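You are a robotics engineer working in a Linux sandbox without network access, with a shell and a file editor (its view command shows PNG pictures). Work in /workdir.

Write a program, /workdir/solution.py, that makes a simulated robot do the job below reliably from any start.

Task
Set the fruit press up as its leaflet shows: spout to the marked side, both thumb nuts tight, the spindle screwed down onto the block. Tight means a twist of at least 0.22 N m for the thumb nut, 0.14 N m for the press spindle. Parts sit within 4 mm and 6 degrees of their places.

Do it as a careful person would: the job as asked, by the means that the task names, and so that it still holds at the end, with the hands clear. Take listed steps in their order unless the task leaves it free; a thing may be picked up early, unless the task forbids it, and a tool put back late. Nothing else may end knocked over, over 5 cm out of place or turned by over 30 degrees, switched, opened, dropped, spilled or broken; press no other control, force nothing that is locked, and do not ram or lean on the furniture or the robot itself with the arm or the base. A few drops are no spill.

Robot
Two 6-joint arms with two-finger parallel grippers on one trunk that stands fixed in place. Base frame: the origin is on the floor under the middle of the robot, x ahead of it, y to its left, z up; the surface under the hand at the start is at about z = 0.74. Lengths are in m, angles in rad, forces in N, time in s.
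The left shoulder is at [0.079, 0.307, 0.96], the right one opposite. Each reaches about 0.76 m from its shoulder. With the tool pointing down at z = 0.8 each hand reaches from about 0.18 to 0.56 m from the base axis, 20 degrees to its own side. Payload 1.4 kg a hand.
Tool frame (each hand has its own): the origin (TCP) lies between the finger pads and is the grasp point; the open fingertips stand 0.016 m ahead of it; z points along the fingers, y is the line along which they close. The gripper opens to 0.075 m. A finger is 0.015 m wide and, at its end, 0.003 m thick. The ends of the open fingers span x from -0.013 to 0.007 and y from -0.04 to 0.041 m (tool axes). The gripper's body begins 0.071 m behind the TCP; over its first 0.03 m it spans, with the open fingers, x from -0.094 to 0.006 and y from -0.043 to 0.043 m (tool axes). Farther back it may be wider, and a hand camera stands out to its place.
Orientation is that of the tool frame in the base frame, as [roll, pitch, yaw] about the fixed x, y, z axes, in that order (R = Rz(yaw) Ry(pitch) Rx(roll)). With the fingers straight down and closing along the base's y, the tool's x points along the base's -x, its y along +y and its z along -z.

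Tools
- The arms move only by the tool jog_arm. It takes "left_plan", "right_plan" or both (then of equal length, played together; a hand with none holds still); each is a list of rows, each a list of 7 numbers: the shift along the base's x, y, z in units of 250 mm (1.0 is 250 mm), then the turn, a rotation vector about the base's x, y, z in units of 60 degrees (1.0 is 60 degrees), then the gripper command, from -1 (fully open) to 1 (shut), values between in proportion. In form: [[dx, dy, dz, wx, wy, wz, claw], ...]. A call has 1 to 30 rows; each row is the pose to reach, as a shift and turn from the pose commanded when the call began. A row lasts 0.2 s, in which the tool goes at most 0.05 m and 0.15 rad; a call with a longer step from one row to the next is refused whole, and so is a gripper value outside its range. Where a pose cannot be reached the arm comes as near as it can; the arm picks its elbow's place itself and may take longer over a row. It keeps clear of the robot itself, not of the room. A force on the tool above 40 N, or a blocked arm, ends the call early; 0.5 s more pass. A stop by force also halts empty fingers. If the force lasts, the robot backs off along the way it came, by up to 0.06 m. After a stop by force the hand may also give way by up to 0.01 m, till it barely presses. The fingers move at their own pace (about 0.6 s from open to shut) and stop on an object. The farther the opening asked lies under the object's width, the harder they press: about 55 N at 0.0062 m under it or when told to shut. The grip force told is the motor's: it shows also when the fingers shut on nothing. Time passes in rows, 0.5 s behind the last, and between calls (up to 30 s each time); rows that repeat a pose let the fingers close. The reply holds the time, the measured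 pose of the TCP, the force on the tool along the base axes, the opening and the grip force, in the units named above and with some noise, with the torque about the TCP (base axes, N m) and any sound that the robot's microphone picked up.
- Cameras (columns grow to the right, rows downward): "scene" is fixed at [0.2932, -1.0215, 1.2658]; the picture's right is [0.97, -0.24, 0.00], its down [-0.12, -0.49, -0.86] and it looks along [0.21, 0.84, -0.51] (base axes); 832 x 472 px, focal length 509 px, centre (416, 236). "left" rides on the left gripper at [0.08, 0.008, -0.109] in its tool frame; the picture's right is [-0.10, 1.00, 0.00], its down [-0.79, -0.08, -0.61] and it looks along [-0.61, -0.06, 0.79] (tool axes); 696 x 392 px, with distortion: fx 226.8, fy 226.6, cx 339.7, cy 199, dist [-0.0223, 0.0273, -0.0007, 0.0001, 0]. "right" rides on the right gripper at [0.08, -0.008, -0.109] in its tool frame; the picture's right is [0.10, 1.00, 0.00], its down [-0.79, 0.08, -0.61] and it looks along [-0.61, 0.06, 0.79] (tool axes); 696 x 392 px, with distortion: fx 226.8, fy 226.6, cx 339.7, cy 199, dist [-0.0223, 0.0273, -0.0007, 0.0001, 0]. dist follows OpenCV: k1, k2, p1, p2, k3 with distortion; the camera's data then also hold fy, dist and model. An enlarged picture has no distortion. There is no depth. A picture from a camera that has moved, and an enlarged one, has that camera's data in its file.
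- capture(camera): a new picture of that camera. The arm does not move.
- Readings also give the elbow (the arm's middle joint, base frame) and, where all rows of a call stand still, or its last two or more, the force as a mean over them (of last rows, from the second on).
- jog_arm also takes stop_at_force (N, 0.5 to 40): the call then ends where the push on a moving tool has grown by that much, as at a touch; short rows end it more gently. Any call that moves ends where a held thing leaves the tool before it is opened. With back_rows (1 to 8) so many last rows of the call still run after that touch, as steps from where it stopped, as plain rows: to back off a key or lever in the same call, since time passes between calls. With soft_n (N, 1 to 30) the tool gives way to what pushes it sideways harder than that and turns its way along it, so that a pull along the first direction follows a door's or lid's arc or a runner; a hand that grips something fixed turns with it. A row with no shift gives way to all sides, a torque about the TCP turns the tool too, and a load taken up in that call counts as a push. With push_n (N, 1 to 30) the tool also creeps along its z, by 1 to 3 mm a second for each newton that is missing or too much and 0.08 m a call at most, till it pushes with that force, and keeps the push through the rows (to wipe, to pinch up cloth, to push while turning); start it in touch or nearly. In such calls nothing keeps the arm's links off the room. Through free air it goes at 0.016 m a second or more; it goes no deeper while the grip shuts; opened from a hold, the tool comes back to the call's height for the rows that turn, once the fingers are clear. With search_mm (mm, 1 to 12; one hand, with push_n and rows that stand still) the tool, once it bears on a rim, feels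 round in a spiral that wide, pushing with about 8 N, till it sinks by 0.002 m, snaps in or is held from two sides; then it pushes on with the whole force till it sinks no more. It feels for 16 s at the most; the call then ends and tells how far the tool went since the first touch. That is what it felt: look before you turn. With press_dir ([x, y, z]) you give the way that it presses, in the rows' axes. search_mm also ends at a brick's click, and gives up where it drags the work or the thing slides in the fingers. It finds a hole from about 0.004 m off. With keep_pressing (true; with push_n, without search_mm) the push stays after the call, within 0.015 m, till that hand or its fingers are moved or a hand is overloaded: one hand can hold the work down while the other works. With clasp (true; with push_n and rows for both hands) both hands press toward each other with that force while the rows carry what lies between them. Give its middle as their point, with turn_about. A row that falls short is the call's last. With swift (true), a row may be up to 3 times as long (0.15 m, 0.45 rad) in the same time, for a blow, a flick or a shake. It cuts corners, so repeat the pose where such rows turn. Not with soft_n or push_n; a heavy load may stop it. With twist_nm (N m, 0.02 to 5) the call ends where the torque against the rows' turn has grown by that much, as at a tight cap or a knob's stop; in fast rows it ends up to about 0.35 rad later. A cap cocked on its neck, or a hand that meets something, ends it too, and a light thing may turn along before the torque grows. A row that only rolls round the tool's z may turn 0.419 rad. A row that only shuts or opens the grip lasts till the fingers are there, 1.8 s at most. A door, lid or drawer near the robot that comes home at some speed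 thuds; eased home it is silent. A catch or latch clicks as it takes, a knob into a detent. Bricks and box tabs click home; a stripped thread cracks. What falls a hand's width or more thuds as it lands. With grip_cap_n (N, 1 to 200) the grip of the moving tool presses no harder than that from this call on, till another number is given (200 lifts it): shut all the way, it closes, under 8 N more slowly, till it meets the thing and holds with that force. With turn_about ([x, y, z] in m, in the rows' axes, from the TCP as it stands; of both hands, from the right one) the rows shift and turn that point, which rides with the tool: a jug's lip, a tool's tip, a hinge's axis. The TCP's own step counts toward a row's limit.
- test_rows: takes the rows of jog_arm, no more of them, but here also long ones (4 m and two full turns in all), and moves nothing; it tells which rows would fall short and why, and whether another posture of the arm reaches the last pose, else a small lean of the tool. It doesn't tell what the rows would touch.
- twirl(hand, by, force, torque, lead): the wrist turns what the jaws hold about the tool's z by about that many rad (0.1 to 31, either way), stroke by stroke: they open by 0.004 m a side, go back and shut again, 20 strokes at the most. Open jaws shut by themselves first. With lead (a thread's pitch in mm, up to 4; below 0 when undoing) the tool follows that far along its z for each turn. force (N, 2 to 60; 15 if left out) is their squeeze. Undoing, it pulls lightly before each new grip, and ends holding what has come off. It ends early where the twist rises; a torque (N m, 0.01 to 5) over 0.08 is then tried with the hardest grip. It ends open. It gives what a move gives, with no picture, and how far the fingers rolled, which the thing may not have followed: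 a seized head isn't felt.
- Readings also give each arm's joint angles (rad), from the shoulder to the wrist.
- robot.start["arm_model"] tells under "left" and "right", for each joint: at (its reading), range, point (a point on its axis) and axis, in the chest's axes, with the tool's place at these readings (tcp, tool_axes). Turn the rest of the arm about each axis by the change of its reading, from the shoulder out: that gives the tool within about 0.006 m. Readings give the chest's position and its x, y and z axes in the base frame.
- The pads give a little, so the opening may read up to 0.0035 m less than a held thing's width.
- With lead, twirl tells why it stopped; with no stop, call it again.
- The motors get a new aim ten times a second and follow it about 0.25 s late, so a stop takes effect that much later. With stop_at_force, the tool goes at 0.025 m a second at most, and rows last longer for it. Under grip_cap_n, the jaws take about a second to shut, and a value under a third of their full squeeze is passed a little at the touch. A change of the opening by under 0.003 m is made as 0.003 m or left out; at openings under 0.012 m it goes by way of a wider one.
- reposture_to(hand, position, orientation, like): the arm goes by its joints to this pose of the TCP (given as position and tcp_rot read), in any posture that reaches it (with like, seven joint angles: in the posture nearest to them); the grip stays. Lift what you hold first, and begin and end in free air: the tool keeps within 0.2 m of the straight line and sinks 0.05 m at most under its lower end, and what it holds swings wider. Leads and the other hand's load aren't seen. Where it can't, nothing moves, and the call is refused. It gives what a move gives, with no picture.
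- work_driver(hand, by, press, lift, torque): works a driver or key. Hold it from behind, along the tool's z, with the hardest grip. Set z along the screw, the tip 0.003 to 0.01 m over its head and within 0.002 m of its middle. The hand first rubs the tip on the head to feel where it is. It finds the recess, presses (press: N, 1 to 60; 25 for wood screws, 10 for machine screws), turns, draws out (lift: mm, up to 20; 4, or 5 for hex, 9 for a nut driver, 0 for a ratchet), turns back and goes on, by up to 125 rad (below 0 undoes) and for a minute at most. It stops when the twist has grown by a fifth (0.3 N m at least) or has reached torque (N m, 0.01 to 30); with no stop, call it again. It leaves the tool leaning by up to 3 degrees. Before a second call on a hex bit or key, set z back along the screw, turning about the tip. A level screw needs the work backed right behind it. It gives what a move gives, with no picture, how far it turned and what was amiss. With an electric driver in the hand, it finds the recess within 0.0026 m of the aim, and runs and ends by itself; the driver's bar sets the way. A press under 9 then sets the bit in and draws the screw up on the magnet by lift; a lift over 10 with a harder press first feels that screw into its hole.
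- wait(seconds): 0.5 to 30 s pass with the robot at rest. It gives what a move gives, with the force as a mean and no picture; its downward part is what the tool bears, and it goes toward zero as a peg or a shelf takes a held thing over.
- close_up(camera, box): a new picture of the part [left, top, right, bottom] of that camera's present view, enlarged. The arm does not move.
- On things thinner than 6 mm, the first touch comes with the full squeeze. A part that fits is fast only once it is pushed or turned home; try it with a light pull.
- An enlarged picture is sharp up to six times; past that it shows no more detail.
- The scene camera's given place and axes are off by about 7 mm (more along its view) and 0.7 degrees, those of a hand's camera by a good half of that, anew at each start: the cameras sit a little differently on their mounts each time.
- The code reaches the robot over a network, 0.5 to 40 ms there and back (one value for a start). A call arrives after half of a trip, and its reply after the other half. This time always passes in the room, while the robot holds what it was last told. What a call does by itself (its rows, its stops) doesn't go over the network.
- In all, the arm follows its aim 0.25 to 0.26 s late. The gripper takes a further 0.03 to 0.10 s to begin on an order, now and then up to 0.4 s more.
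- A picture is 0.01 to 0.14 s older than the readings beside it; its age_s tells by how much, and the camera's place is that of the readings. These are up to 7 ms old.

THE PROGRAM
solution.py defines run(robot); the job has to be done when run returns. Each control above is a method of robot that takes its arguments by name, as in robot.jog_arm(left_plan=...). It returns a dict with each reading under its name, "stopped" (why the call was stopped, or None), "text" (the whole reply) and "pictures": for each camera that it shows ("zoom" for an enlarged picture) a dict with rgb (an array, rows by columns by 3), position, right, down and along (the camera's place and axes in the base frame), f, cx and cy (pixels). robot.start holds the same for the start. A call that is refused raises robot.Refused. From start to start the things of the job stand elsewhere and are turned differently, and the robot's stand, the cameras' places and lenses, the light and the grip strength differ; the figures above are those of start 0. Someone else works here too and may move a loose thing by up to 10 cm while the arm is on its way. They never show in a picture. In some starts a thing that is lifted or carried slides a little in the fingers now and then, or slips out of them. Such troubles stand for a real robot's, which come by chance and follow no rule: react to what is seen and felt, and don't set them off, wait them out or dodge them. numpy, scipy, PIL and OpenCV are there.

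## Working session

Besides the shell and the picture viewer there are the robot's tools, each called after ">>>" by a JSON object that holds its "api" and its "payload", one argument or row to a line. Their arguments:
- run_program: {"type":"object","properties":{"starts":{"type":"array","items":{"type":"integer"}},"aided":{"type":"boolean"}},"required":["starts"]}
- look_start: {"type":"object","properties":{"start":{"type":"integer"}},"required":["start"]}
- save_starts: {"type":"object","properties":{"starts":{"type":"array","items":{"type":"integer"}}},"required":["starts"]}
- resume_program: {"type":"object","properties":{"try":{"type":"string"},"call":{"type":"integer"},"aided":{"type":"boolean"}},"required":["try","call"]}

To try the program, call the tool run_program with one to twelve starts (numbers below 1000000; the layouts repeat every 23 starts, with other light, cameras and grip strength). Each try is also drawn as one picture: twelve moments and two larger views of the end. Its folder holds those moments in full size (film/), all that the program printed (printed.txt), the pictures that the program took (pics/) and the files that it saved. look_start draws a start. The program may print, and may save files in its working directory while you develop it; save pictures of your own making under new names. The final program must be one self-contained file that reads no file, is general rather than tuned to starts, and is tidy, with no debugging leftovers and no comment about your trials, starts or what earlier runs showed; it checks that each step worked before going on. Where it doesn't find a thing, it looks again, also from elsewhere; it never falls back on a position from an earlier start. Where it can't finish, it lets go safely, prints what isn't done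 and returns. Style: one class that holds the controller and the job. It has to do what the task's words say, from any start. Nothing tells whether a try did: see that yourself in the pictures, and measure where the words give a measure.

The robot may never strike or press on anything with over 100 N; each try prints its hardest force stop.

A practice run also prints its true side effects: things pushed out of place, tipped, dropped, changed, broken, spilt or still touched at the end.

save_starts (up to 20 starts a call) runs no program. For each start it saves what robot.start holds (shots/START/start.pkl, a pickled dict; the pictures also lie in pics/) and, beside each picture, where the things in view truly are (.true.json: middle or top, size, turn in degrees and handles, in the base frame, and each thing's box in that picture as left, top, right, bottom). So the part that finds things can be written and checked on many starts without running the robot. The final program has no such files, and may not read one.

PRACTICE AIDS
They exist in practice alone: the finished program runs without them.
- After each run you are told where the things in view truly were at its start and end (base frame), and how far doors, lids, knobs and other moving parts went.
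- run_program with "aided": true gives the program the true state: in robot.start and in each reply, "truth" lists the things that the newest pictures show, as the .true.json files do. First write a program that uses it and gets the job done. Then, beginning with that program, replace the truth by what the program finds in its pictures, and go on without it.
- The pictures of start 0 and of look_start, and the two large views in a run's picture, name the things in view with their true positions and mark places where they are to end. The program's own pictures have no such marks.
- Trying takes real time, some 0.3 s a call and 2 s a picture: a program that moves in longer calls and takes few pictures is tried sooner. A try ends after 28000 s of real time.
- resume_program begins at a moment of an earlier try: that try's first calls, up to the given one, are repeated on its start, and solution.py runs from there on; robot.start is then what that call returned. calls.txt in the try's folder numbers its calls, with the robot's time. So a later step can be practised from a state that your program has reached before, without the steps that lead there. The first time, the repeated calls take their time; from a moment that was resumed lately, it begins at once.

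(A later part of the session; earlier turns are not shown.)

>>> {"api": "run_program", "payload": {
  "starts": [1112,1113,1114,1115,1116,1117,1118,1119,1122,1123,1124,1126]
}}

```text
start 1112: the program ran to its end; ended at 1582 s after 1039 calls; force stops 0; side effects: none; picture: runs/061_start1112/film.png
truly, at the start (base frame, m): juice pan middle [0.475, 0.018, 0.751], turned -35.0 degrees; slatted press basket middle [0.297, -0.26, 0.782], turned 83.0 degrees; pressing plate middle [0.477, 0.22, 0.754], turned -2.0 degrees; packing block middle [0.624, -0.11, 0.756], turned 50.0 degrees; cross beam middle [0.552, -0.547, 0.751], turned 93.0 degrees; thumb nut middle [0.455, -0.615, 0.793], turned -88.0 degrees; thumb nut middle [0.457, -0.665, 0.793], turned -88.0 degrees; press spindle middle [0.43, -0.423, 0.748], turned -124.0 degrees; spindle rest middle [0.457, -0.67, 0.761], turned -88.0 degrees
truly, at the end (base frame, m): juice pan middle [0.478, -0.25, 0.777], turned -89.0 degrees; slatted press basket middle [0.496, -0.249, 0.812], turned -34.0 degrees; pressing plate middle [0.496, -0.251, 0.846], turned -80.0 degrees; packing block middle [0.496, -0.25, 0.86], turned 83.0 degrees; cross beam middle [0.496, -0.25, 0.907], turned -90.0 degrees; thumb nut middle [0.495, -0.162, 0.929], turned 64.0 degrees; thumb nut middle [0.495, -0.338, 0.929], turned 46.0 degrees; press spindle middle [0.496, -0.25, 0.925], turned 61.0 degrees; clay seedling pot middle [0.05, 0.605, 0.964], turned 0.0 degrees; press frame middle [0.495, -0.25, 0.833], turned -90.0 degrees
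Trying again: the pan is not where it was
The press is set up.

start 1113: the program ran to its end; ended at 1621 s after 1093 calls; force stops 0; side effects: none; picture: runs/061_start1113/film.png
truly, at the start (base frame, m): juice pan middle [0.295, 0.127, 0.751], turned -79.0 degrees; slatted press basket middle [0.25, -0.23, 0.782], turned -106.0 degrees; pressing plate middle [0.53, 0.309, 0.754], turned 117.0 degrees; packing block middle [0.447, 0.06, 0.756], turned 72.0 degrees; cross beam middle [0.564, -0.457, 0.751], turned -55.0 degrees; thumb nut middle [0.374, -0.361, 0.793], turned -60.0 degrees; thumb nut middle [0.399, -0.404, 0.793], turned -60.0 degrees; press spindle middle [0.543, -0.681, 0.748], turned 115.0 degrees; spindle rest middle [0.402, -0.409, 0.761], turned -60.0 degrees; press frame middle [0.495, -0.15, 0.833], turned -90.0 degrees
truly, at the end (base frame, m): juice pan middle [0.479, -0.15, 0.777], turned -90.0 degrees; slatted press basket middle [0.496, -0.15, 0.812], turned 92.0 degrees; pressing plate middle [0.496, -0.15, 0.846], turned 111.0 degrees; packing block middle [0.496, -0.15, 0.86], turned 39.0 degrees; cross beam middle [0.496, -0.151, 0.907], turned 90.0 degrees; thumb nut middle [0.495, -0.062, 0.929], turned 137.0 degrees; thumb nut middle [0.495, -0.238, 0.929], turned 118.0 degrees; press spindle middle [0.496, -0.151, 0.925], turned 80.0 degrees; spindle rest middle [0.402, -0.409, 0.761], turned -60.0 degrees; clay seedling pot middle [0.05, 0.705, 0.964], turned 0.0 degrees; press frame middle [0.495, -0.15, 0.833], turned -90.0 degrees
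The press is set up.

start 1114: the program ran to its end; ended at 1623 s after 1078 calls; force stops 0; side effects: none; picture: runs/061_start1114/film.png
truly, at the start (base frame, m): juice pan middle [0.541, 0.076, 0.751], turned 2.0 degrees; slatted press basket middle [0.276, -0.263, 0.782], turned 148.0 degrees; pressing plate middle [0.474, 0.251, 0.754], turned 99.0 degrees; packing block middle [0.378, 0.053, 0.756], turned 78.0 degrees; cross beam middle [0.582, -0.466, 0.751], turned -112.0 degrees; thumb nut middle [0.412, -0.455, 0.793], turned -105.0 degrees; thumb nut middle [0.399, -0.503, 0.793], turned -105.0 degrees; press spindle middle [0.372, -0.601, 0.748], turned 82.0 degrees; spindle rest middle [0.398, -0.508, 0.761], turned -105.0 degrees; clay seedling pot middle [0.05, 0.705, 0.964], turned 0.0 degrees
truly, at the end (base frame, m): juice pan middle [0.478, -0.149, 0.777], turned -90.0 degrees; slatted press basket middle [0.495, -0.149, 0.812], turned -1.0 degrees; pressing plate middle [0.495, -0.15, 0.846], turned 109.0 degrees; packing block middle [0.494, -0.149, 0.86], turned 22.0 degrees; cross beam middle [0.495, -0.15, 0.907], turned 90.0 degrees; thumb nut middle [0.495, -0.238, 0.929], turned 29.0 degrees; thumb nut middle [0.495, -0.062, 0.929], turned -16.0 degrees; press spindle middle [0.495, -0.15, 0.925], turned 65.0 degrees; spindle rest middle [0.398, -0.508, 0.761], turned -105.0 degrees; clay seedling pot middle [0.05, 0.705, 0.964], turned 0.0 degrees; press frame middle [0.495, -0.15, 0.833], turned -90.0 degrees
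The press is set up.

start 1115: the program ran to its end; ended at 1515 s after 1021 calls; force stops 0; side effects: none; picture: runs/061_start1115/film.png
truly, at the start (base frame, m): juice pan middle [0.382, 0.234, 0.751], turned -95.0 degrees; slatted press basket middle [0.541, -0.252, 0.782], turned -94.0 degrees; pressing plate middle [0.392, 0.401, 0.754], turned -109.0 degrees; packing block middle [0.586, 0.307, 0.756], turned -178.0 degrees; cross beam middle [0.337, -0.287, 0.751], turned 107.0 degrees; thumb nut middle [0.427, -0.337, 0.793], turned -88.0 degrees; thumb nut middle [0.428, -0.387, 0.793], turned -88.0 degrees; press spindle middle [0.537, -0.377, 0.748], turned 107.0 degrees; press frame middle [0.495, 0.0, 0.833], turned -90.0 degrees; spindle rest middle [0.429, -0.392, 0.761], turned -88.0 degrees
truly, at the end (base frame, m): juice pan middle [0.479, -0.001, 0.777], turned -89.0 degrees; slatted press basket middle [0.495, 0.0, 0.812], turned -44.0 degrees; pressing plate middle [0.495, 0.0, 0.846], turned 145.0 degrees; packing block middle [0.496, -0.001, 0.86], turned 157.0 degrees; cross beam middle [0.495, 0.001, 0.907], turned 90.0 degrees; thumb nut middle [0.495, 0.088, 0.929], turned 118.0 degrees; thumb nut middle [0.495, -0.088, 0.929], turned 90.0 degrees; press spindle middle [0.495, 0.001, 0.925], turned 95.0 degrees; spindle rest middle [0.429, -0.392, 0.761], turned -88.0 degrees
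The press is set up.

start 1116: the program ran to its end; ended at 1544 s after 1037 calls; force stops 0; side effects: none; picture: runs/061_start1116/film.png
truly, at the start (base frame, m): juice pan middle [0.493, -0.011, 0.751], turned 94.0 degrees; slatted press basket middle [0.319, -0.383, 0.782], turned -12.0 degrees; pressing plate middle [0.334, 0.12, 0.754], turned 88.0 degrees; packing block middle [0.311, -0.024, 0.756], turned 129.0 degrees; cross beam middle [0.632, -0.149, 0.751], turned 97.0 degrees; thumb nut middle [0.483, -0.47, 0.793], turned -107.0 degrees; thumb nut middle [0.468, -0.518, 0.793], turned -107.0 degrees; press spindle middle [0.555, -0.73, 0.748], turned -166.0 degrees; spindle rest middle [0.467, -0.523, 0.761], turned -107.0 degrees; press frame middle [0.495, -0.25, 0.833], turned -90.0 degrees
truly, at the end (base frame, m): juice pan middle [0.48, -0.25, 0.777], turned -90.0 degrees; slatted press basket middle [0.495, -0.25, 0.812], turned 134.0 degrees; pressing plate middle [0.495, -0.25, 0.846], turned 32.0 degrees; packing block middle [0.495, -0.251, 0.86], turned 22.0 degrees; cross beam middle [0.496, -0.249, 0.907], turned 90.0 degrees; thumb nut middle [0.495, -0.162, 0.929], turned 66.0 degrees; thumb nut middle [0.495, -0.338, 0.929], turned -8.0 degrees; press spindle middle [0.496, -0.249, 0.925], turned 75.0 degrees; clay seedling pot middle [0.05, 0.605, 0.964], turned 0.0 degrees; press frame middle [0.495, -0.25, 0.833], turned -90.0 degrees; clay seedling pot middle [-0.1, 0.605, 0.964], turned 0.0 degrees; spindle rest middle [0.467, -0.523, 0.761], turned -107.0 degrees
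The press is set up.

start 1117: the program ran to its end; ended at 1506 s after 1023 calls; force stops 0; side effects: none; picture: runs/061_start1117/film.png
truly, at the start (base frame, m): juice pan middle [0.457, 0.167, 0.751], turned -82.0 degrees; slatted press basket middle [0.616, -0.316, 0.782], turned -14.0 degrees; pressing plate middle [0.453, 0.353, 0.754], turned 28.0 degrees; packing block middle [0.674, 0.124, 0.756], turned -26.0 degrees; cross beam middle [0.618, -0.533, 0.751], turned -87.0 degrees; thumb nut middle [0.374, -0.3, 0.793], turned -71.0 degrees; thumb nut middle [0.391, -0.347, 0.793], turned -71.0 degrees; press spindle middle [0.506, -0.329, 0.748], turned 82.0 degrees; spindle rest middle [0.392, -0.352, 0.761], turned -71.0 degrees; press frame middle [0.495, -0.1, 0.833], turned -90.0 degrees
truly, at the end (base frame, m): juice pan middle [0.478, -0.098, 0.777], turned -90.0 degrees; slatted press basket middle [0.495, -0.099, 0.812], turned 12.0 degrees; pressing plate middle [0.496, -0.1, 0.846], turned 28.0 degrees; packing block middle [0.496, -0.101, 0.86], turned -32.0 degrees; cross beam middle [0.495, -0.1, 0.907], turned 90.0 degrees; thumb nut middle [0.495, -0.012, 0.929], turned 111.0 degrees; thumb nut middle [0.495, -0.188, 0.929], turned -10.0 degrees; press spindle middle [0.495, -0.1, 0.925], turned 60.0 degrees; spindle rest middle [0.392, -0.352, 0.761], turned -71.0 degrees
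The press is set up.

start 1118: the program ran to its end; ended at 1611 s after 1110 calls; force stops 0; side effects: none; picture: runs/061_start1118/film.png
truly, at the start (base frame, m): juice pan middle [0.48, 0.215, 0.751], turned 20.0 degrees; slatted press basket middle [0.246, -0.236, 0.782], turned -101.0 degrees; pressing plate middle [0.401, 0.387, 0.754], turned -93.0 degrees; packing block middle [0.669, 0.071, 0.756], turned 76.0 degrees; cross beam middle [0.578, -0.302, 0.751], turned 115.0 degrees; thumb nut middle [0.378, -0.355, 0.793], turned -84.0 degrees; thumb nut middle [0.383, -0.404, 0.793], turned -84.0 degrees; press spindle middle [0.587, -0.495, 0.748], turned 163.0 degrees; press frame middle [0.495, -0.05, 0.833], turned -90.0 degrees; spindle rest middle [0.384, -0.409, 0.761], turned -84.0 degrees
truly, at the end (base frame, m): juice pan middle [0.478, -0.049, 0.777], turned -90.0 degrees; slatted press basket middle [0.496, -0.049, 0.812], turned 114.0 degrees; pressing plate middle [0.495, -0.048, 0.846], turned 154.0 degrees; packing block middle [0.495, -0.048, 0.86], turned 75.0 degrees; cross beam middle [0.496, -0.05, 0.907], turned -90.0 degrees; thumb nut middle [0.495, 0.038, 0.929], turned 111.0 degrees; thumb nut middle [0.495, -0.138, 0.929], turned 91.0 degrees; press spindle middle [0.496, -0.05, 0.925], turned 78.0 degrees; spindle rest middle [0.384, -0.409, 0.761], turned -84.0 degrees
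The press is set up.

start 1119: the program ran to its end; ended at 1586 s after 1056 calls; force stops 0; side effects: none; picture: runs/061_start1119/film.png
truly, at the start (base frame, m): juice pan middle [0.502, 0.141, 0.751], turned 3.0 degrees; slatted press basket middle [0.287, -0.231, 0.782], turned -172.0 degrees; pressing plate middle [0.349, 0.236, 0.754], turned -162.0 degrees; packing block middle [0.633, 0.206, 0.756], turned 161.0 degrees; cross beam middle [0.657, -0.474, 0.751], turned -92.0 degrees; thumb nut middle [0.371, -0.401, 0.793], turned -63.0 degrees; thumb nut middle [0.394, -0.446, 0.793], turned -63.0 degrees; press spindle middle [0.519, -0.539, 0.748], turned 147.0 degrees; spindle rest middle [0.396, -0.45, 0.761], turned -63.0 degrees; press frame middle [0.495, -0.1, 0.833], turned -90.0 degrees
truly, at the end (base frame, m): juice pan middle [0.479, -0.099, 0.777], turned -89.0 degrees; slatted press basket middle [0.496, -0.099, 0.812], turned 78.0 degrees; pressing plate middle [0.495, -0.1, 0.846], turned 134.0 degrees; packing block middle [0.495, -0.099, 0.86], turned 148.0 degrees; cross beam middle [0.496, -0.101, 0.907], turned 90.0 degrees; thumb nut middle [0.495, -0.188, 0.929], turned -8.0 degrees; thumb nut middle [0.495, -0.012, 0.929], turned 156.0 degrees; press spindle middle [0.496, -0.101, 0.925], turned 74.0 degrees; spindle rest middle [0.396, -0.45, 0.761], turned -63.0 degrees; press frame middle [0.495, -0.1, 0.833], turned -90.0 degrees
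The press is set up.

start 1122: the program ran to its end; ended at 1652 s after 1138 calls; force stops 0; side effects: none; picture: runs/061_start1122/film.png
truly, at the start (base frame, m): juice pan middle [0.56, 0.172, 0.751], turned -179.0 degrees; slatted press basket middle [0.431, -0.258, 0.782], turned -102.0 degrees; pressing plate middle [0.414, 0.285, 0.754], turned -76.0 degrees; packing block middle [0.544, 0.298, 0.756], turned -90.0 degrees; cross beam middle [0.644, -0.367, 0.751], turned 170.0 degrees; thumb nut middle [0.435, -0.36, 0.793], turned -84.0 degrees; thumb nut middle [0.44, -0.41, 0.793], turned -84.0 degrees; press spindle middle [0.404, -0.559, 0.748], turned -120.0 degrees; spindle rest middle [0.44, -0.415, 0.761], turned -84.0 degrees; press frame middle [0.495, -0.05, 0.833], turned -90.0 degrees
truly, at the end (base frame, m): juice pan middle [0.479, -0.049, 0.777], turned -90.0 degrees; slatted press basket middle [0.495, -0.048, 0.812], turned -112.0 degrees; pressing plate middle [0.495, -0.048, 0.846], turned -58.0 degrees; packing block middle [0.495, -0.049, 0.86], turned 171.0 degrees; cross beam middle [0.496, -0.051, 0.907], turned -90.0 degrees; thumb nut middle [0.495, -0.138, 0.929], turned -1.0 degrees; thumb nut middle [0.495, 0.038, 0.929], turned 101.0 degrees; press spindle middle [0.496, -0.051, 0.925], turned 71.0 degrees; spindle rest middle [0.44, -0.415, 0.761], turned -84.0 degrees
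The press is set up.

start 1123: the program ran to its end; ended at 1772 s after 1242 calls; force stops 0; side effects: none; picture: runs/061_start1123/film.png
truly, at the start (base frame, m): juice pan middle [0.514, 0.3, 0.751], turned -63.0 degrees; slatted press basket middle [0.667, -0.15, 0.782], turned -179.0 degrees; pressing plate middle [0.5, 0.531, 0.754], turned -180.0 degrees; packing block middle [0.355, 0.08, 0.756], turned 135.0 degrees; cross beam middle [0.607, -0.339, 0.751], turned 122.0 degrees; thumb nut middle [0.474, -0.19, 0.793], turned -111.0 degrees; thumb nut middle [0.456, -0.236, 0.793], turned -111.0 degrees; press spindle middle [0.32, -0.334, 0.748], turned 113.0 degrees; press frame middle [0.545, 0.05, 0.833], turned -90.0 degrees; spindle rest middle [0.454, -0.241, 0.761], turned -111.0 degrees
truly, at the end (base frame, m): juice pan middle [0.514, 0.045, 0.777], turned -98.0 degrees; slatted press basket middle [0.529, 0.043, 0.812], turned 170.0 degrees; pressing plate middle [0.528, 0.044, 0.846], turned 136.0 degrees; packing block middle [0.529, 0.044, 0.86], turned -152.0 degrees; cross beam middle [0.53, 0.042, 0.907], turned -99.0 degrees; thumb nut middle [0.516, -0.044, 0.929], turned -37.0 degrees; thumb nut middle [0.542, 0.13, 0.929], turned -18.0 degrees; press spindle middle [0.53, 0.042, 0.925], turned 99.0 degrees; spindle rest middle [0.454, -0.241, 0.761], turned -111.0 degrees
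The press is set up.

start 1124: the program ran to its end; ended at 1936 s after 1314 calls; force stops 0; side effects: none; picture: runs/061_start1124/film.png
truly, at the start (base frame, m): juice pan middle [0.533, 0.136, 0.751], turned 171.0 degrees; slatted press basket middle [0.376, -0.244, 0.782], turned 158.0 degrees; pressing plate middle [0.345, 0.303, 0.754], turned 57.0 degrees; packing block middle [0.684, 0.369, 0.756], turned -25.0 degrees; cross beam middle [0.704, -0.408, 0.751], turned -20.0 degrees; thumb nut middle [0.5, -0.399, 0.793], turned -83.0 degrees; thumb nut middle [0.506, -0.449, 0.793], turned -83.0 degrees; press spindle middle [0.349, -0.472, 0.748], turned -50.0 degrees; spindle rest middle [0.507, -0.454, 0.761], turned -83.0 degrees; press frame middle [0.545, -0.1, 0.833], turned -90.0 degrees
truly, at the end (base frame, m): juice pan middle [0.53, -0.099, 0.777], turned -90.0 degrees; slatted press basket middle [0.547, -0.099, 0.812], turned -99.0 degrees; pressing plate middle [0.545, -0.099, 0.846], turned -6.0 degrees; packing block middle [0.544, -0.099, 0.86], turned -58.0 degrees; cross beam middle [0.546, -0.1, 0.907], turned 90.0 degrees; thumb nut middle [0.545, -0.188, 0.929], turned -6.0 degrees; thumb nut middle [0.545, -0.012, 0.929], turned 96.0 degrees; press spindle middle [0.546, -0.1, 0.925], turned 86.0 degrees; spindle rest middle [0.507, -0.454, 0.761], turned -83.0 degrees
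The press is set up.

start 1126: the program ran to its end; ended at 1608 s after 1108 calls; force stops 0; side effects: none; picture: runs/061_start1126/film.png
truly, at the start (base frame, m): juice pan middle [0.439, 0.224, 0.751], turned 156.0 degrees; slatted press basket middle [0.453, -0.254, 0.782], turned -153.0 degrees; pressing plate middle [0.438, 0.415, 0.754], turned 19.0 degrees; packing block middle [0.657, 0.187, 0.756], turned -16.0 degrees; cross beam middle [0.622, -0.353, 0.751], turned -60.0 degrees; thumb nut middle [0.304, -0.252, 0.793], turned -78.0 degrees; thumb nut middle [0.315, -0.301, 0.793], turned -78.0 degrees; press spindle middle [0.488, -0.604, 0.748], turned 127.0 degrees; spindle rest middle [0.316, -0.306, 0.761], turned -78.0 degrees
truly, at the end (base frame, m): juice pan middle [0.478, -0.05, 0.777], turned -90.0 degrees; slatted press basket middle [0.494, -0.05, 0.812], turned -71.0 degrees; pressing plate middle [0.495, -0.05, 0.846], turned 14.0 degrees; packing block middle [0.494, -0.05, 0.86], turned -15.0 degrees; cross beam middle [0.495, -0.05, 0.907], turned 90.0 degrees; thumb nut middle [0.495, -0.138, 0.929], turned -41.0 degrees; thumb nut middle [0.495, 0.038, 0.929], turned 5.0 degrees; press spindle middle [0.495, -0.05, 0.925], turned 78.0 degrees; spindle rest middle [0.316, -0.306, 0.761], turned -78.0 degrees
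Trying again: stopped in row 6 (right hand): the held thing left the tool; the commanded pose is now the measured one
Trying again: stopped in row 6 (right hand): the held thing left the tool; the commanded pose is now the measured one
The press is set up.
```

View /workdir/runs/061_start1123/film.png

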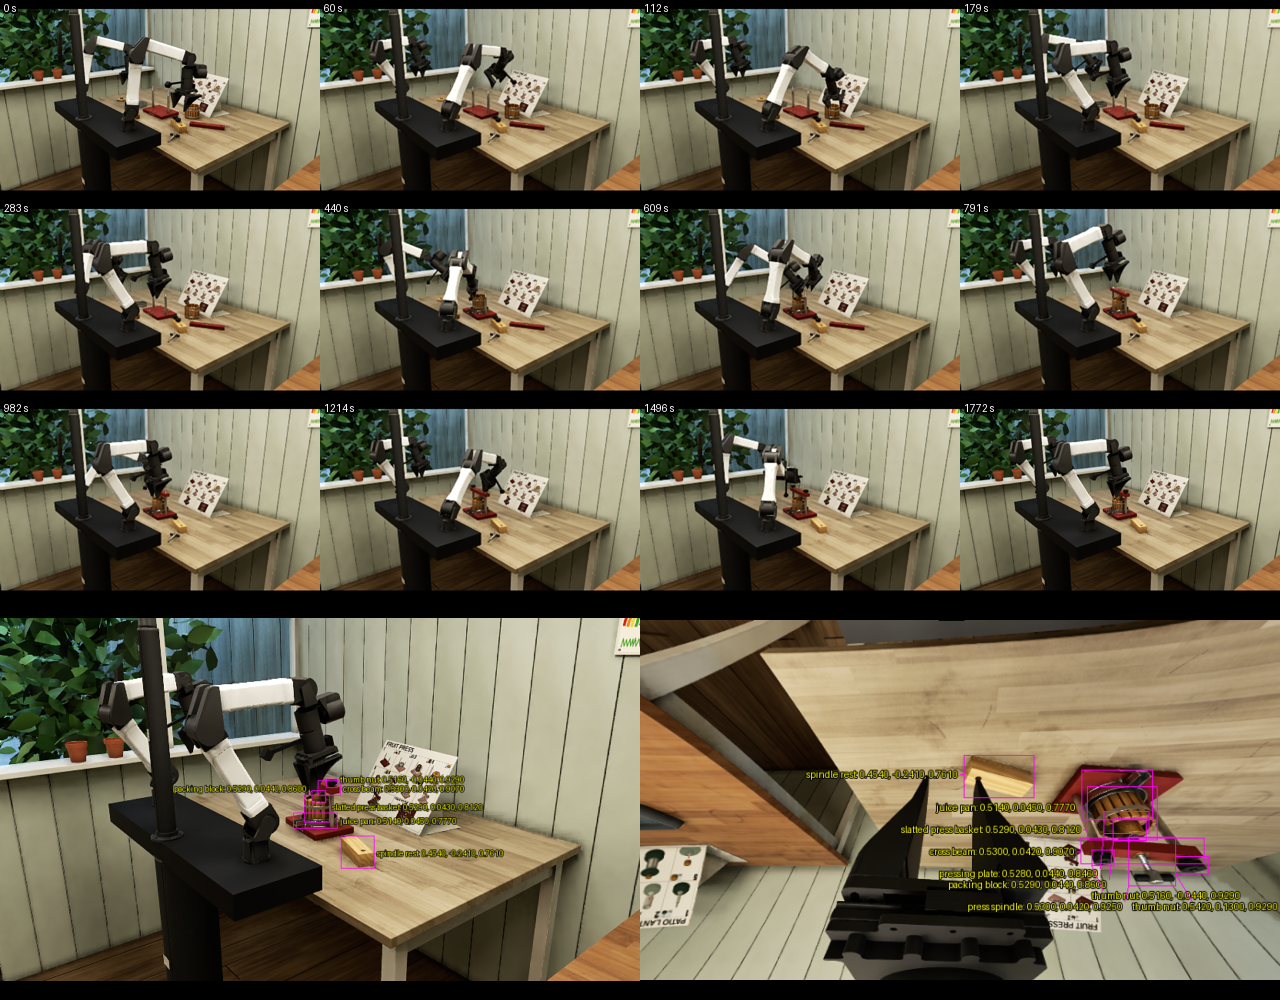

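View /workdir/runs/061_start1126/film.png

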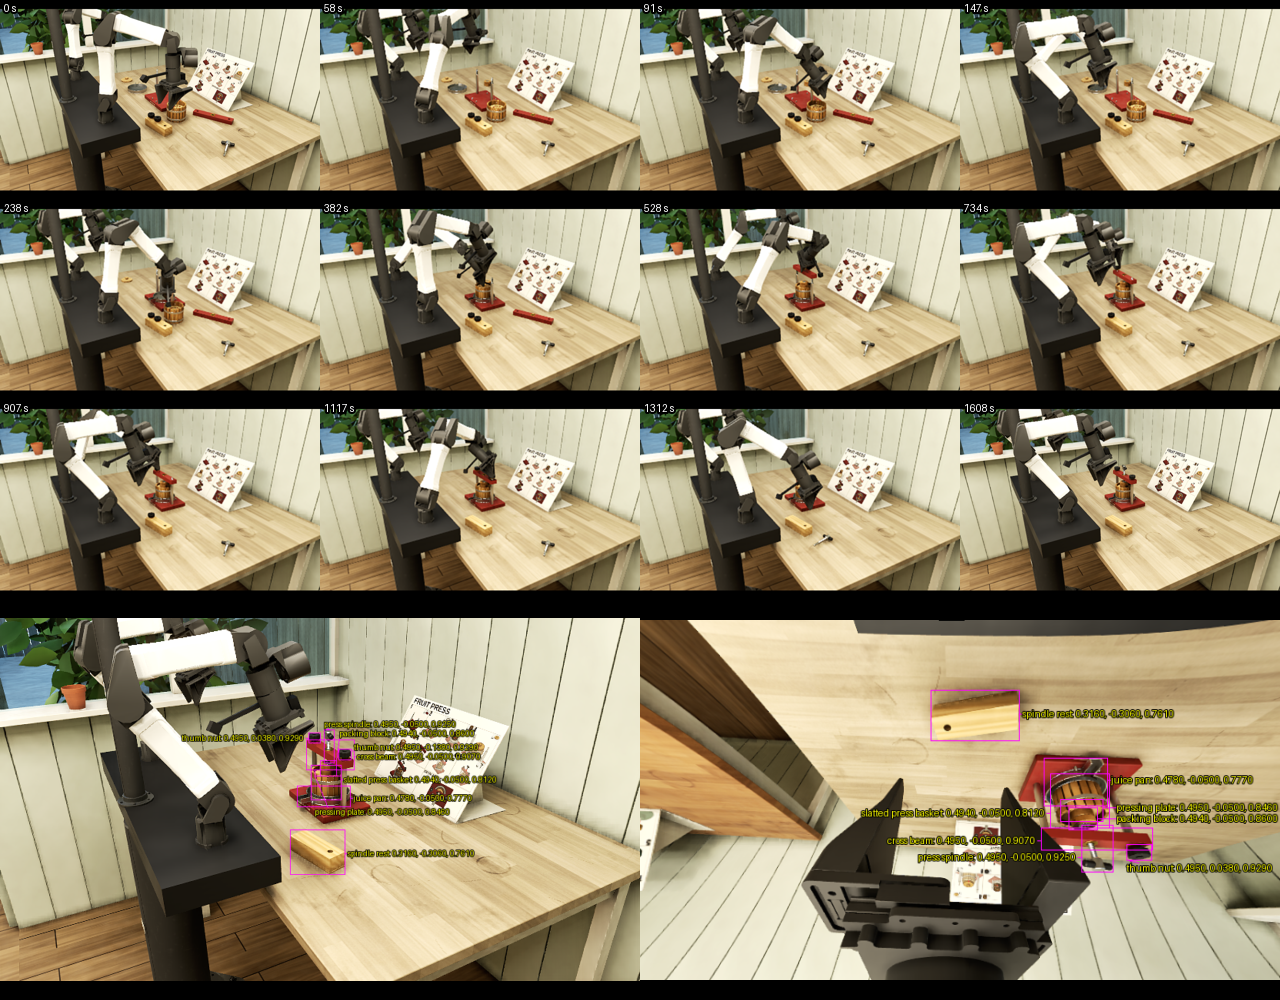

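```bash
cd /workdir; ls runs/061_start1126 runs/061_start1126/film; for d in runs/061_*; do echo $d; cat $d/printed.txt; done; tail -5 runs/061_start1126/calls.txt; cat src/k_screw.py
```

```text
runs/061_start1126:
calls.txt
film
film.png
pics
printed.txt
solution.py

runs/061_start1126/film:
00_0s.png
01_58s.png
02_91s.png
03_147s.png
04_238s.png
05_382s.png
06_528s.png
07_734s.png
08_907s.png
09_1117s.png
10_1312s.png
11_1608s.png
runs/061_start1112
Trying again: the pan is not where it was
The press is set up.
runs/061_start1113
The press is set up.
runs/061_start1114
The press is set up.
runs/061_start1115
The press is set up.
runs/061_start1116
The press is set up.
runs/061_start1117
The press is set up.
runs/061_start1118
The press is set up.
runs/061_start1119
The press is set up.
runs/061_start1122
The press is set up.
runs/061_start1123
The press is set up.
runs/061_start1124
The press is set up.
runs/061_start1126
Trying again: stopped in row 6 (right hand): the held thing left the tool; the commanded pose is now the measured one
Trying again: stopped in row 6 (right hand): the held thing left the tool; the commanded pose is now the measured one
The press is set up.
1104 1601.1 s jog_arm
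1105 1602.4 s jog_arm
1106 1602.4 s close_up
1107 1604.8 s jog_arm
1108 1608.3 s jog_arm
    # Screwing.

    def sweep(self, name):
        """The hand, tilt and range of headings for strokes about a part's upright axis."""
        thread, step = THREADS[name], np.radians(5)
        headings = np.arange(-36, 36) * step
        points = apply(self.seat_of(name), [(0, 0, thread["grip"]), (0, 0, thread["grip"] - thread["travel"])])
        tools = np.array([turning_grip(name, point, headings[:, None], TILTS) for point in points])
        options = []
        for hand in SIDE:
            joints = self.joints_for(hand, np.array([*tools, tools[0] @ shift(z=-0.03)]))
            free = slack(joints).min(0)
            costs = np.where(free > 0.03, 0.15 / (abs(free) + 0.05) + 0.5 * (1 - np.cos(TILTS)), np.inf)
            index = np.nonzero(np.isfinite(costs))
            if len(index[0]):
                bodies = self.arm(hand, joints[(slice(None), *index)], thread["gape"])
                room = clearance(bodies, self.things(name)).min(0)
                costs[index] += np.where(room > 0, 0.003 / (abs(room) + 0.001), np.inf)
            for span in thread["spans"]:
                worst = np.max([np.roll(costs, -count, 0) for count in range(span + 1)], 0)
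                last, tilt = np.unravel_index(np.argmin(worst), worst.shape)
                options.append((worst[last, tilt] + 25 / span, hand, TILTS[tilt], headings[last], span * step))
        if np.isinf(min(options)[0]):
            raise RuntimeError(f"no hand can turn the {name}")
        self.note("sweep", name, min(options))
        return min(options)[1:]

    def twist(self, hand, point):
        """The torque that resists a clockwise turn about the upright axis through a point."""
        lever = self.tool(hand)[:3, 3] - point
        return self.reading[hand + "_moment"][2] + np.cross(lever, self.reading[hand + "_contact_force"])[2]

    def swing(self, hand, name, point, tilt, heading, sink=0.0, **options):
        """Turns the tool about the upright axis through a point to a heading, sinking on the way."""
        share = np.linspace(0, 1, 13)
        start = heading + wrap(heading_of(self.tool(hand)) - heading)
        arc = shift(z=-sink * share) @ turning_grip(name, point, start + share * (heading - start), tilt)
        arc = nudge(arc, (1 - share[:, None]) ** 3 * gap(arc[0], self.tool(hand)))
        return self.play(hand, self.paced(hand, self.joints_for(hand, arc), 0.85 if options else 1.0), **options)

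    def grip_point(self, hand, name, wholly=False):
        """Looks at a part on its thread, and tells where on the thread's axis to pinch it."""
        found = self.look(hand, name, 0.006, wholly=wholly)
        foot = apply(self.places[name], (0, 0, 0.02))[0] - [0, 0, 0.02]
        self.places[name] = shift(*foot) @ turn("z", yaw_of(self.places[name]))
        if not (found and self.seated(name)):
            raise InterruptedError(f"the {name} is not on its thread")
        return foot + [0, 0, THREADS[name]["grip"]]

    def cinch(self, hand, point, thread, friction):
        """Turns a gripped part on in small steps. It is tight once it stands the twist or forces the jaws apart."""
        spin, narrowest = shift(*point) @ turn("z", -thread["step"]) @ shift(*-point), FULL_GAPE
        for _ in range(thread["steps"]):
            if self.play(hand, np.tile(self.joints_for(hand, spin @ self.tool(hand)), (3, 1)), twist_nm=2):
                break
            width = self.reading[hand + "_grip_width"]
            narrowest = min(narrowest, width)
            self.note("cinch", self.twist(hand, point), heading_of(self.tool(hand)), width)
            if self.twist(hand, point) > friction + thread["twist"] or width > narrowest + 0.0012:
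                return True
        return False

    def screw(self, name):
        """Turns a part down its thread, stroke by stroke, and cinches it once it resists."""
        thread = THREADS[name]
        hand, tilt, last, span = self.sweep(name)
        self.park(OTHER[hand])
        self.worker, self.gape[hand] = hand, thread["gape"]
        point = apply(self.places[name], (0, 0, thread["grip"]))[0]
        short = turning_grip(name, point, last + span / 2, tilt) @ shift(z=-0.03)
        if not self.travel(hand, self.joints_for(hand, short)):
            raise InterruptedError(f"no way to the {name}")
        self.glide(hand, turning_grip(name, self.grip_point(hand, name, True), last + span / 2, tilt), 0.3)
        point = self.grip_point(hand, name, True)
        frictions, resists = [], False
        for _ in range(int(2 * PI * (thread["travel"] / thread["pitch"] + 2) / (span - 0.3))):
            first, end = last + span, last
            if name == "spindle":
                first, end = first - (first - yaw_of(self.places[name])) % (PI / 2), last + 0.13
            self.swing(hand, name, point, tilt, first)
            point = (point + self.grip_point(hand, name)) / 2
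            if name == "spindle":
                first += wrap(yaw_of(self.places[name]) - first, PI / 2)
            self.settle(hand, turning_grip(name, point, first, tilt), 0.002)
            if self.jaws(hand, 0, grip_cap_n=200 if resists else 28) < 0.015:
                raise InterruptedError(f"the fingers missed the {name}")
            self.aims[hand] = self.read_pose(hand)
            friction = np.clip(np.median(frictions or [0.15]), 0.08, 0.3)
            tight = resists and self.cinch(hand, point, thread, friction)
            if resists:
                resists = False
            else:
                sink = thread["pitch"] * (first - end) / (2 * PI) + 0.002
                resists = self.swing(hand, name, point, tilt, end, sink, twist_nm=thread["twist"])
                frictions += [] if resists else [self.twist(hand, point)]
            angle = wrap(first - heading_of(self.tool(hand)))
            self.note("stroke", hand, name, angle, resists, self.twist(hand, point), point[2] - thread["grip"] - TABLE_Z)
            self.jaws(hand, thread["gape"])
            sink = thread["pitch"] * angle / (2 * PI)
            point[2] -= sink
            self.places[name] = self.places[name] @ shift(z=-sink) @ turn("z", -angle)
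            if tight:
                left = self.grip_point(hand, name)[2] - thread["grip"] - self.seat_of(name)[2, 3] + thread["travel"]
                self.note("tight", name, left, friction)
                self.glide(hand, self.tool(hand) @ shift(z=-RUN_UP), 0.3)
                if left > 0.004:
                    raise InterruptedError(f"the {name} binds before it is down")
                return
        raise InterruptedError(f"the {name} doesn't get tight")
```

>>> {"api": "run_program", "payload": {
  "starts": [1125,1127,1128,1129,1130,1131,1132,1133,1134,1143,1144,1149]
}}

```text
start 1125: the program ran to its end; ended at 1777 s after 1185 calls; force stops 0; side effects: none; picture: runs/062_start1125/film.png
truly, at the start (base frame, m): juice pan middle [0.515, 0.243, 0.751], turned -94.0 degrees; slatted press basket middle [0.45, -0.235, 0.782], turned -104.0 degrees; pressing plate middle [0.512, 0.417, 0.754], turned -30.0 degrees; packing block middle [0.704, 0.216, 0.756], turned 149.0 degrees; cross beam middle [0.652, -0.258, 0.751], turned -90.0 degrees; thumb nut middle [0.392, -0.35, 0.793], turned -83.0 degrees; thumb nut middle [0.398, -0.4, 0.793], turned -83.0 degrees; press spindle middle [0.436, -0.485, 0.748], turned 114.0 degrees; spindle rest middle [0.399, -0.405, 0.761], turned -83.0 degrees
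truly, at the end (base frame, m): juice pan middle [0.529, 0.0, 0.777], turned -90.0 degrees; slatted press basket middle [0.546, 0.0, 0.812], turned -34.0 degrees; pressing plate middle [0.545, 0.0, 0.846], turned -42.0 degrees; packing block middle [0.545, 0.001, 0.86], turned 140.0 degrees; cross beam middle [0.545, 0.0, 0.907], turned 90.0 degrees; thumb nut middle [0.545, -0.088, 0.929], turned -11.0 degrees; thumb nut middle [0.545, 0.088, 0.929], turned 21.0 degrees; press spindle middle [0.545, 0.0, 0.925], turned 92.0 degrees; spindle rest middle [0.399, -0.405, 0.761], turned -83.0 degrees
The press is set up.

start 1127: the program ran to its end; ended at 1626 s after 1085 calls; force stops 0; side effects: none; picture: runs/062_start1127/film.png
truly, at the start (base frame, m): juice pan middle [0.585, 0.087, 0.751], turned 95.0 degrees; slatted press basket middle [0.268, -0.245, 0.782], turned 64.0 degrees; pressing plate middle [0.386, 0.117, 0.754], turned 71.0 degrees; packing block middle [0.557, 0.216, 0.756], turned -173.0 degrees; cross beam middle [0.598, -0.392, 0.751], turned 86.0 degrees; thumb nut middle [0.458, -0.339, 0.793], turned -67.0 degrees; thumb nut middle [0.478, -0.385, 0.793], turned -67.0 degrees; press spindle middle [0.401, -0.564, 0.748], turned 15.0 degrees; spindle rest middle [0.48, -0.39, 0.761], turned -67.0 degrees
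truly, at the end (base frame, m): juice pan middle [0.478, -0.15, 0.777], turned -90.0 degrees; slatted press basket middle [0.496, -0.151, 0.812], turned -95.0 degrees; pressing plate middle [0.495, -0.15, 0.846], turned 18.0 degrees; packing block middle [0.496, -0.15, 0.86], turned 141.0 degrees; cross beam middle [0.495, -0.151, 0.907], turned -90.0 degrees; thumb nut middle [0.495, -0.062, 0.929], turned 95.0 degrees; thumb nut middle [0.495, -0.238, 0.929], turned 38.0 degrees; press spindle middle [0.495, -0.151, 0.925], turned 79.0 degrees; spindle rest middle [0.48, -0.39, 0.761], turned -67.0 degrees; press frame middle [0.495, -0.15, 0.833], turned -90.0 degrees
The press is set up.

start 1128: the program ran to its end; ended at 1630 s after 1122 calls; force stops 0; side effects: none; picture: runs/062_start1128/film.png
truly, at the start (base frame, m): juice pan middle [0.594, 0.182, 0.751], turned -115.0 degrees; slatted press basket middle [0.315, -0.275, 0.782], turned -157.0 degrees; pressing plate middle [0.391, 0.279, 0.754], turned -104.0 degrees; packing block middle [0.257, 0.062, 0.756], turned 93.0 degrees; cross beam middle [0.659, -0.235, 0.751], turned -84.0 degrees; thumb nut middle [0.331, -0.389, 0.793], turned -74.0 degrees; thumb nut middle [0.345, -0.437, 0.793], turned -74.0 degrees; press spindle middle [0.467, -0.442, 0.748], turned 36.0 degrees; press frame middle [0.495, -0.1, 0.833], turned -90.0 degrees; spindle rest middle [0.346, -0.442, 0.761], turned -74.0 degrees
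truly, at the end (base frame, m): juice pan middle [0.478, -0.1, 0.777], turned -90.0 degrees; slatted press basket middle [0.495, -0.1, 0.812], turned -29.0 degrees; pressing plate middle [0.494, -0.099, 0.846], turned 168.0 degrees; packing block middle [0.494, -0.1, 0.86], turned -8.0 degrees; cross beam middle [0.495, -0.1, 0.907], turned -90.0 degrees; thumb nut middle [0.495, -0.188, 0.929], turned -6.0 degrees; thumb nut middle [0.495, -0.012, 0.929], turned 148.0 degrees; press spindle middle [0.495, -0.1, 0.925], turned 86.0 degrees; spindle rest middle [0.346, -0.442, 0.761], turned -74.0 degrees; press frame middle [0.495, -0.1, 0.833], turned -90.0 degrees
Trying again: the beam is not where it was
The press is set up.

start 1129: the program ran to its end; ended at 1679 s after 1128 calls; force stops 0; side effects: none; picture: runs/062_start1129/film.png
truly, at the start (base frame, m): juice pan middle [0.582, 0.252, 0.751], turned 44.0 degrees; slatted press basket middle [0.541, -0.216, 0.782], turned 11.0 degrees; pressing plate middle [0.505, 0.474, 0.754], turned -31.0 degrees; packing block middle [0.344, 0.115, 0.756], turned 156.0 degrees; cross beam middle [0.309, -0.531, 0.751], turned -163.0 degrees; thumb nut middle [0.362, -0.27, 0.793], turned -83.0 degrees; thumb nut middle [0.368, -0.319, 0.793], turned -83.0 degrees; press spindle middle [0.493, -0.414, 0.748], turned 34.0 degrees; spindle rest middle [0.369, -0.324, 0.761], turned -83.0 degrees; press frame middle [0.495, 0.0, 0.833], turned -90.0 degrees
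truly, at the end (base frame, m): juice pan middle [0.48, 0.0, 0.777], turned -90.0 degrees; slatted press basket middle [0.496, 0.0, 0.812], turned 0.0 degrees; pressing plate middle [0.495, 0.0, 0.846], turned -108.0 degrees; packing block middle [0.495, -0.001, 0.86], turned 100.0 degrees; cross beam middle [0.496, 0.0, 0.907], turned -90.0 degrees; thumb nut middle [0.495, 0.088, 0.929], turned 115.0 degrees; thumb nut middle [0.495, -0.088, 0.929], turned -176.0 degrees; press spindle middle [0.496, 0.0, 0.925], turned 101.0 degrees; spindle rest middle [0.369, -0.324, 0.761], turned -83.0 degrees
Trying again: the pan is not where it was
The press is set up.

start 1130: the program ran to its end; ended at 1696 s after 1129 calls; force stops 0; side effects: none; picture: runs/062_start1130/film.png
truly, at the start (base frame, m): juice pan middle [0.295, 0.297, 0.751], turned 125.0 degrees; slatted press basket middle [0.572, -0.16, 0.782], turned -126.0 degrees; pressing plate middle [0.453, 0.484, 0.754], turned -131.0 degrees; packing block middle [0.704, 0.29, 0.756], turned 38.0 degrees; cross beam middle [0.603, -0.337, 0.751], turned 173.0 degrees; thumb nut middle [0.346, -0.253, 0.793], turned -75.0 degrees; thumb nut middle [0.359, -0.302, 0.793], turned -75.0 degrees; press spindle middle [0.252, -0.03, 0.748], turned -115.0 degrees; spindle rest middle [0.36, -0.306, 0.761], turned -75.0 degrees; press frame middle [0.495, 0.05, 0.833], turned -90.0 degrees
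truly, at the end (base frame, m): juice pan middle [0.479, 0.05, 0.777], turned -90.0 degrees; slatted press basket middle [0.495, 0.051, 0.812], turned -112.0 degrees; pressing plate middle [0.495, 0.05, 0.846], turned -149.0 degrees; packing block middle [0.495, 0.051, 0.86], turned -12.0 degrees; cross beam middle [0.495, 0.051, 0.907], turned -90.0 degrees; thumb nut middle [0.495, 0.138, 0.929], turned 36.0 degrees; thumb nut middle [0.495, -0.038, 0.929], turned 45.0 degrees; press spindle middle [0.495, 0.051, 0.925], turned 99.0 degrees; spindle rest middle [0.36, -0.306, 0.761], turned -75.0 degrees
Trying again: stopped in row 6 (left hand): the held thing left the tool; the commanded pose is now the measured one
Trying again: stopped in row 9 (left hand): the held thing left the tool; the commanded pose is now the measured one
The press is set up.

start 1131: the program ran to its end; ended at 1547 s after 1049 calls; force stops 0; side effects: none; picture: runs/062_start1131/film.png
truly, at the start (base frame, m): juice pan middle [0.544, 0.128, 0.751], turned -102.0 degrees; slatted press basket middle [0.403, -0.308, 0.782], turned -73.0 degrees; pressing plate middle [0.465, 0.358, 0.754], turned 38.0 degrees; packing block middle [0.389, 0.068, 0.756], turned 151.0 degrees; cross beam middle [0.621, -0.428, 0.751], turned 65.0 degrees; thumb nut middle [0.488, -0.434, 0.793], turned -87.0 degrees; thumb nut middle [0.49, -0.484, 0.793], turned -87.0 degrees; press spindle middle [0.344, -0.46, 0.748], turned 156.0 degrees; press frame middle [0.495, -0.1, 0.833], turned -90.0 degrees; spindle rest middle [0.49, -0.489, 0.761], turned -87.0 degrees
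truly, at the end (base frame, m): juice pan middle [0.479, -0.1, 0.777], turned -90.0 degrees; slatted press basket middle [0.495, -0.099, 0.812], turned 20.0 degrees; pressing plate middle [0.496, -0.1, 0.846], turned 40.0 degrees; packing block middle [0.496, -0.101, 0.86], turned 67.0 degrees; cross beam middle [0.495, -0.101, 0.907], turned -90.0 degrees; thumb nut middle [0.495, -0.012, 0.929], turned 100.0 degrees; thumb nut middle [0.495, -0.188, 0.929], turned 44.0 degrees; press spindle middle [0.495, -0.101, 0.925], turned 86.0 degrees; spindle rest middle [0.49, -0.489, 0.761], turned -87.0 degrees; press frame middle [0.495, -0.1, 0.833], turned -90.0 degrees
The press is set up.

start 1132: the program ran to its end; ended at 2226 s after 1623 calls; force stops 0; side effects: none; picture: runs/062_start1132/film.png
truly, at the start (base frame, m): juice pan middle [0.222, 0.685, 0.751], turned 42.0 degrees; slatted press basket middle [0.743, 0.173, 0.782], turned -141.0 degrees; pressing plate middle [0.053, 0.5, 0.754], turned 89.0 degrees; packing block middle [0.152, 0.592, 0.756], turned 120.0 degrees; cross beam middle [0.603, 0.385, 0.751], turned 147.0 degrees; thumb nut middle [0.486, 0.077, 0.793], turned -70.0 degrees; thumb nut middle [0.503, 0.03, 0.793], turned -70.0 degrees; press spindle middle [0.533, 0.195, 0.748], turned -118.0 degrees; spindle rest middle [0.504, 0.025, 0.761], turned -70.0 degrees; press frame middle [0.385, 0.385, 0.833], turned -45.0 degrees
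truly, at the end (base frame, m): juice pan middle [0.373, 0.375, 0.777], turned -45.0 degrees; slatted press basket middle [0.384, 0.386, 0.812], turned -80.0 degrees; pressing plate middle [0.386, 0.385, 0.846], turned -74.0 degrees; packing block middle [0.385, 0.385, 0.86], turned -39.0 degrees; cross beam middle [0.386, 0.384, 0.907], turned 135.0 degrees; thumb nut middle [0.323, 0.448, 0.929], turned 99.0 degrees; thumb nut middle [0.448, 0.323, 0.929], turned 72.0 degrees; press spindle middle [0.386, 0.384, 0.925], turned 142.0 degrees; press frame middle [0.385, 0.385, 0.833], turned -45.0 degrees
The press is set up.

start 1133: the program ran to its end; ended at 1702 s after 1238 calls; force stops 0; side effects: none; picture: runs/062_start1133/film.png
truly, at the start (base frame, m): juice pan middle [0.504, 0.068, 0.751], turned -95.0 degrees; slatted press basket middle [0.252, -0.273, 0.782], turned -149.0 degrees; pressing plate middle [0.318, 0.24, 0.754], turned 2.0 degrees; packing block middle [0.475, 0.192, 0.756], turned 83.0 degrees; cross beam middle [0.53, -0.468, 0.751], turned 92.0 degrees; thumb nut middle [0.461, -0.357, 0.793], turned -89.0 degrees; thumb nut middle [0.462, -0.407, 0.793], turned -89.0 degrees; press spindle middle [0.758, -0.42, 0.748], turned -47.0 degrees; spindle rest middle [0.462, -0.412, 0.761], turned -89.0 degrees; press frame middle [0.495, -0.15, 0.833], turned -90.0 degrees
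truly, at the end (base frame, m): juice pan middle [0.478, -0.149, 0.777], turned -90.0 degrees; slatted press basket middle [0.495, -0.149, 0.812], turned 54.0 degrees; pressing plate middle [0.495, -0.148, 0.846], turned -70.0 degrees; packing block middle [0.495, -0.147, 0.86], turned 20.0 degrees; cross beam middle [0.495, -0.15, 0.907], turned -90.0 degrees; thumb nut middle [0.495, -0.062, 0.929], turned 64.0 degrees; thumb nut middle [0.495, -0.238, 0.929], turned 43.0 degrees; press spindle middle [0.495, -0.15, 0.925], turned 12.0 degrees; spindle rest middle [0.462, -0.412, 0.761], turned -89.0 degrees; press frame middle [0.495, -0.15, 0.833], turned -90.0 degrees
The press is set up.

start 1134: the program ran to its end; ended at 1493 s after 1034 calls; force stops 0; side effects: none; picture: runs/062_start1134/film.png
truly, at the start (base frame, m): juice pan middle [0.347, 0.274, 0.751], turned -144.0 degrees; slatted press basket middle [0.636, -0.26, 0.782], turned -4.0 degrees; pressing plate middle [0.654, 0.144, 0.754], turned 164.0 degrees; packing block middle [0.548, 0.255, 0.756], turned -6.0 degrees; cross beam middle [0.314, -0.312, 0.751], turned 67.0 degrees; thumb nut middle [0.436, -0.406, 0.793], turned -99.0 degrees; thumb nut middle [0.428, -0.455, 0.793], turned -99.0 degrees; press spindle middle [0.495, -0.304, 0.748], turned -4.0 degrees; spindle rest middle [0.427, -0.46, 0.761], turned -99.0 degrees; press frame middle [0.495, -0.05, 0.833], turned -90.0 degrees
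truly, at the end (base frame, m): juice pan middle [0.48, -0.049, 0.777], turned -90.0 degrees; slatted press basket middle [0.496, -0.05, 0.812], turned 12.0 degrees; pressing plate middle [0.494, -0.051, 0.846], turned 144.0 degrees; packing block middle [0.494, -0.05, 0.86], turned 3.0 degrees; cross beam middle [0.496, -0.051, 0.907], turned 90.0 degrees; thumb nut middle [0.495, 0.038, 0.929], turned 119.0 degrees; thumb nut middle [0.495, -0.138, 0.929], turned 91.0 degrees; press spindle middle [0.496, -0.051, 0.925], turned 89.0 degrees; spindle rest middle [0.427, -0.46, 0.761], turned -99.0 degrees
The press is set up.

start 1143: the program ran to its end; ended at 1647 s after 1104 calls; force stops 0; side effects: none; picture: runs/062_start1143/film.png
truly, at the start (base frame, m): juice pan middle [0.425, 0.205, 0.751], turned -89.0 degrees; slatted press basket middle [0.495, -0.198, 0.782], turned -85.0 degrees; pressing plate middle [0.282, 0.375, 0.754], turned -29.0 degrees; packing block middle [0.511, 0.434, 0.756], turned 114.0 degrees; cross beam middle [0.642, -0.358, 0.751], turned -4.0 degrees; thumb nut middle [0.365, -0.279, 0.793], turned -108.0 degrees; thumb nut middle [0.349, -0.327, 0.793], turned -108.0 degrees; press spindle middle [0.604, -0.18, 0.748], turned -180.0 degrees; spindle rest middle [0.348, -0.331, 0.761], turned -108.0 degrees; press frame middle [0.495, 0.0, 0.833], turned -90.0 degrees
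truly, at the end (base frame, m): juice pan middle [0.479, 0.0, 0.777], turned -90.0 degrees; slatted press basket middle [0.496, 0.0, 0.812], turned -112.0 degrees; pressing plate middle [0.495, 0.001, 0.846], turned -148.0 degrees; packing block middle [0.495, 0.001, 0.86], turned 54.0 degrees; cross beam middle [0.494, 0.0, 0.907], turned 90.0 degrees; thumb nut middle [0.496, 0.088, 0.929], turned -23.0 degrees; thumb nut middle [0.495, -0.088, 0.929], turned 1.0 degrees; press spindle middle [0.494, 0.0, 0.925], turned 96.0 degrees; spindle rest middle [0.348, -0.331, 0.761], turned -108.0 degrees
The press is set up.

start 1144: the program ran to its end; ended at 1997 s after 1337 calls; force stops 0; side effects: none; picture: runs/062_start1144/film.png
truly, at the start (base frame, m): juice pan middle [0.466, 0.184, 0.751], turned -69.0 degrees; slatted press basket middle [0.492, -0.249, 0.782], turned 173.0 degrees; pressing plate middle [0.359, 0.359, 0.754], turned -123.0 degrees; packing block middle [0.611, 0.34, 0.756], turned -110.0 degrees; cross beam middle [0.648, -0.385, 0.751], turned -99.0 degrees; thumb nut middle [0.424, -0.381, 0.793], turned -115.0 degrees; thumb nut middle [0.403, -0.426, 0.793], turned -115.0 degrees; press spindle middle [0.565, -0.443, 0.748], turned -33.0 degrees; spindle rest middle [0.401, -0.431, 0.761], turned -115.0 degrees; press frame middle [0.545, -0.05, 0.833], turned -90.0 degrees
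truly, at the end (base frame, m): juice pan middle [0.51, -0.051, 0.777], turned -81.0 degrees; slatted press basket middle [0.525, -0.048, 0.812], turned -171.0 degrees; pressing plate middle [0.525, -0.048, 0.846], turned -109.0 degrees; packing block middle [0.524, -0.047, 0.86], turned -121.0 degrees; cross beam middle [0.527, -0.049, 0.907], turned -81.0 degrees; thumb nut middle [0.512, 0.038, 0.929], turned 86.0 degrees; thumb nut middle [0.54, -0.136, 0.929], turned 71.0 degrees; press spindle middle [0.527, -0.049, 0.925], turned 107.0 degrees; spindle rest middle [0.401, -0.431, 0.761], turned -115.0 degrees
Trying again: stopped in row 8 (left hand): the held thing left the tool; the commanded pose is now the measured one
The press is set up.

start 1149: the program ran to its end; ended at 1593 s after 1118 calls; force stops 0; side effects: none; picture: runs/062_start1149/film.png
truly, at the start (base frame, m): juice pan middle [0.439, 0.224, 0.751], turned 156.0 degrees; slatted press basket middle [0.453, -0.254, 0.782], turned -153.0 degrees; pressing plate middle [0.438, 0.415, 0.754], turned 19.0 degrees; packing block middle [0.657, 0.187, 0.756], turned -16.0 degrees; cross beam middle [0.622, -0.353, 0.751], turned -60.0 degrees; thumb nut middle [0.304, -0.252, 0.793], turned -78.0 degrees; thumb nut middle [0.315, -0.301, 0.793], turned -78.0 degrees; press spindle middle [0.488, -0.604, 0.748], turned 127.0 degrees; spindle rest middle [0.316, -0.306, 0.761], turned -78.0 degrees; press frame middle [0.495, -0.05, 0.833], turned -90.0 degrees; clay seedling pot middle [0.05, 0.805, 0.964], turned 0.0 degrees
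truly, at the end (base frame, m): juice pan middle [0.479, -0.049, 0.777], turned -90.0 degrees; slatted press basket middle [0.494, -0.048, 0.812], turned -155.0 degrees; pressing plate middle [0.494, -0.049, 0.846], turned 14.0 degrees; packing block middle [0.495, -0.049, 0.86], turned -27.0 degrees; cross beam middle [0.495, -0.051, 0.907], turned 90.0 degrees; thumb nut middle [0.495, -0.138, 0.929], turned -39.0 degrees; thumb nut middle [0.495, 0.038, 0.929], turned 115.0 degrees; press spindle middle [0.495, -0.051, 0.925], turned 82.0 degrees; spindle rest middle [0.316, -0.306, 0.761], turned -78.0 degrees
The press is set up.
```

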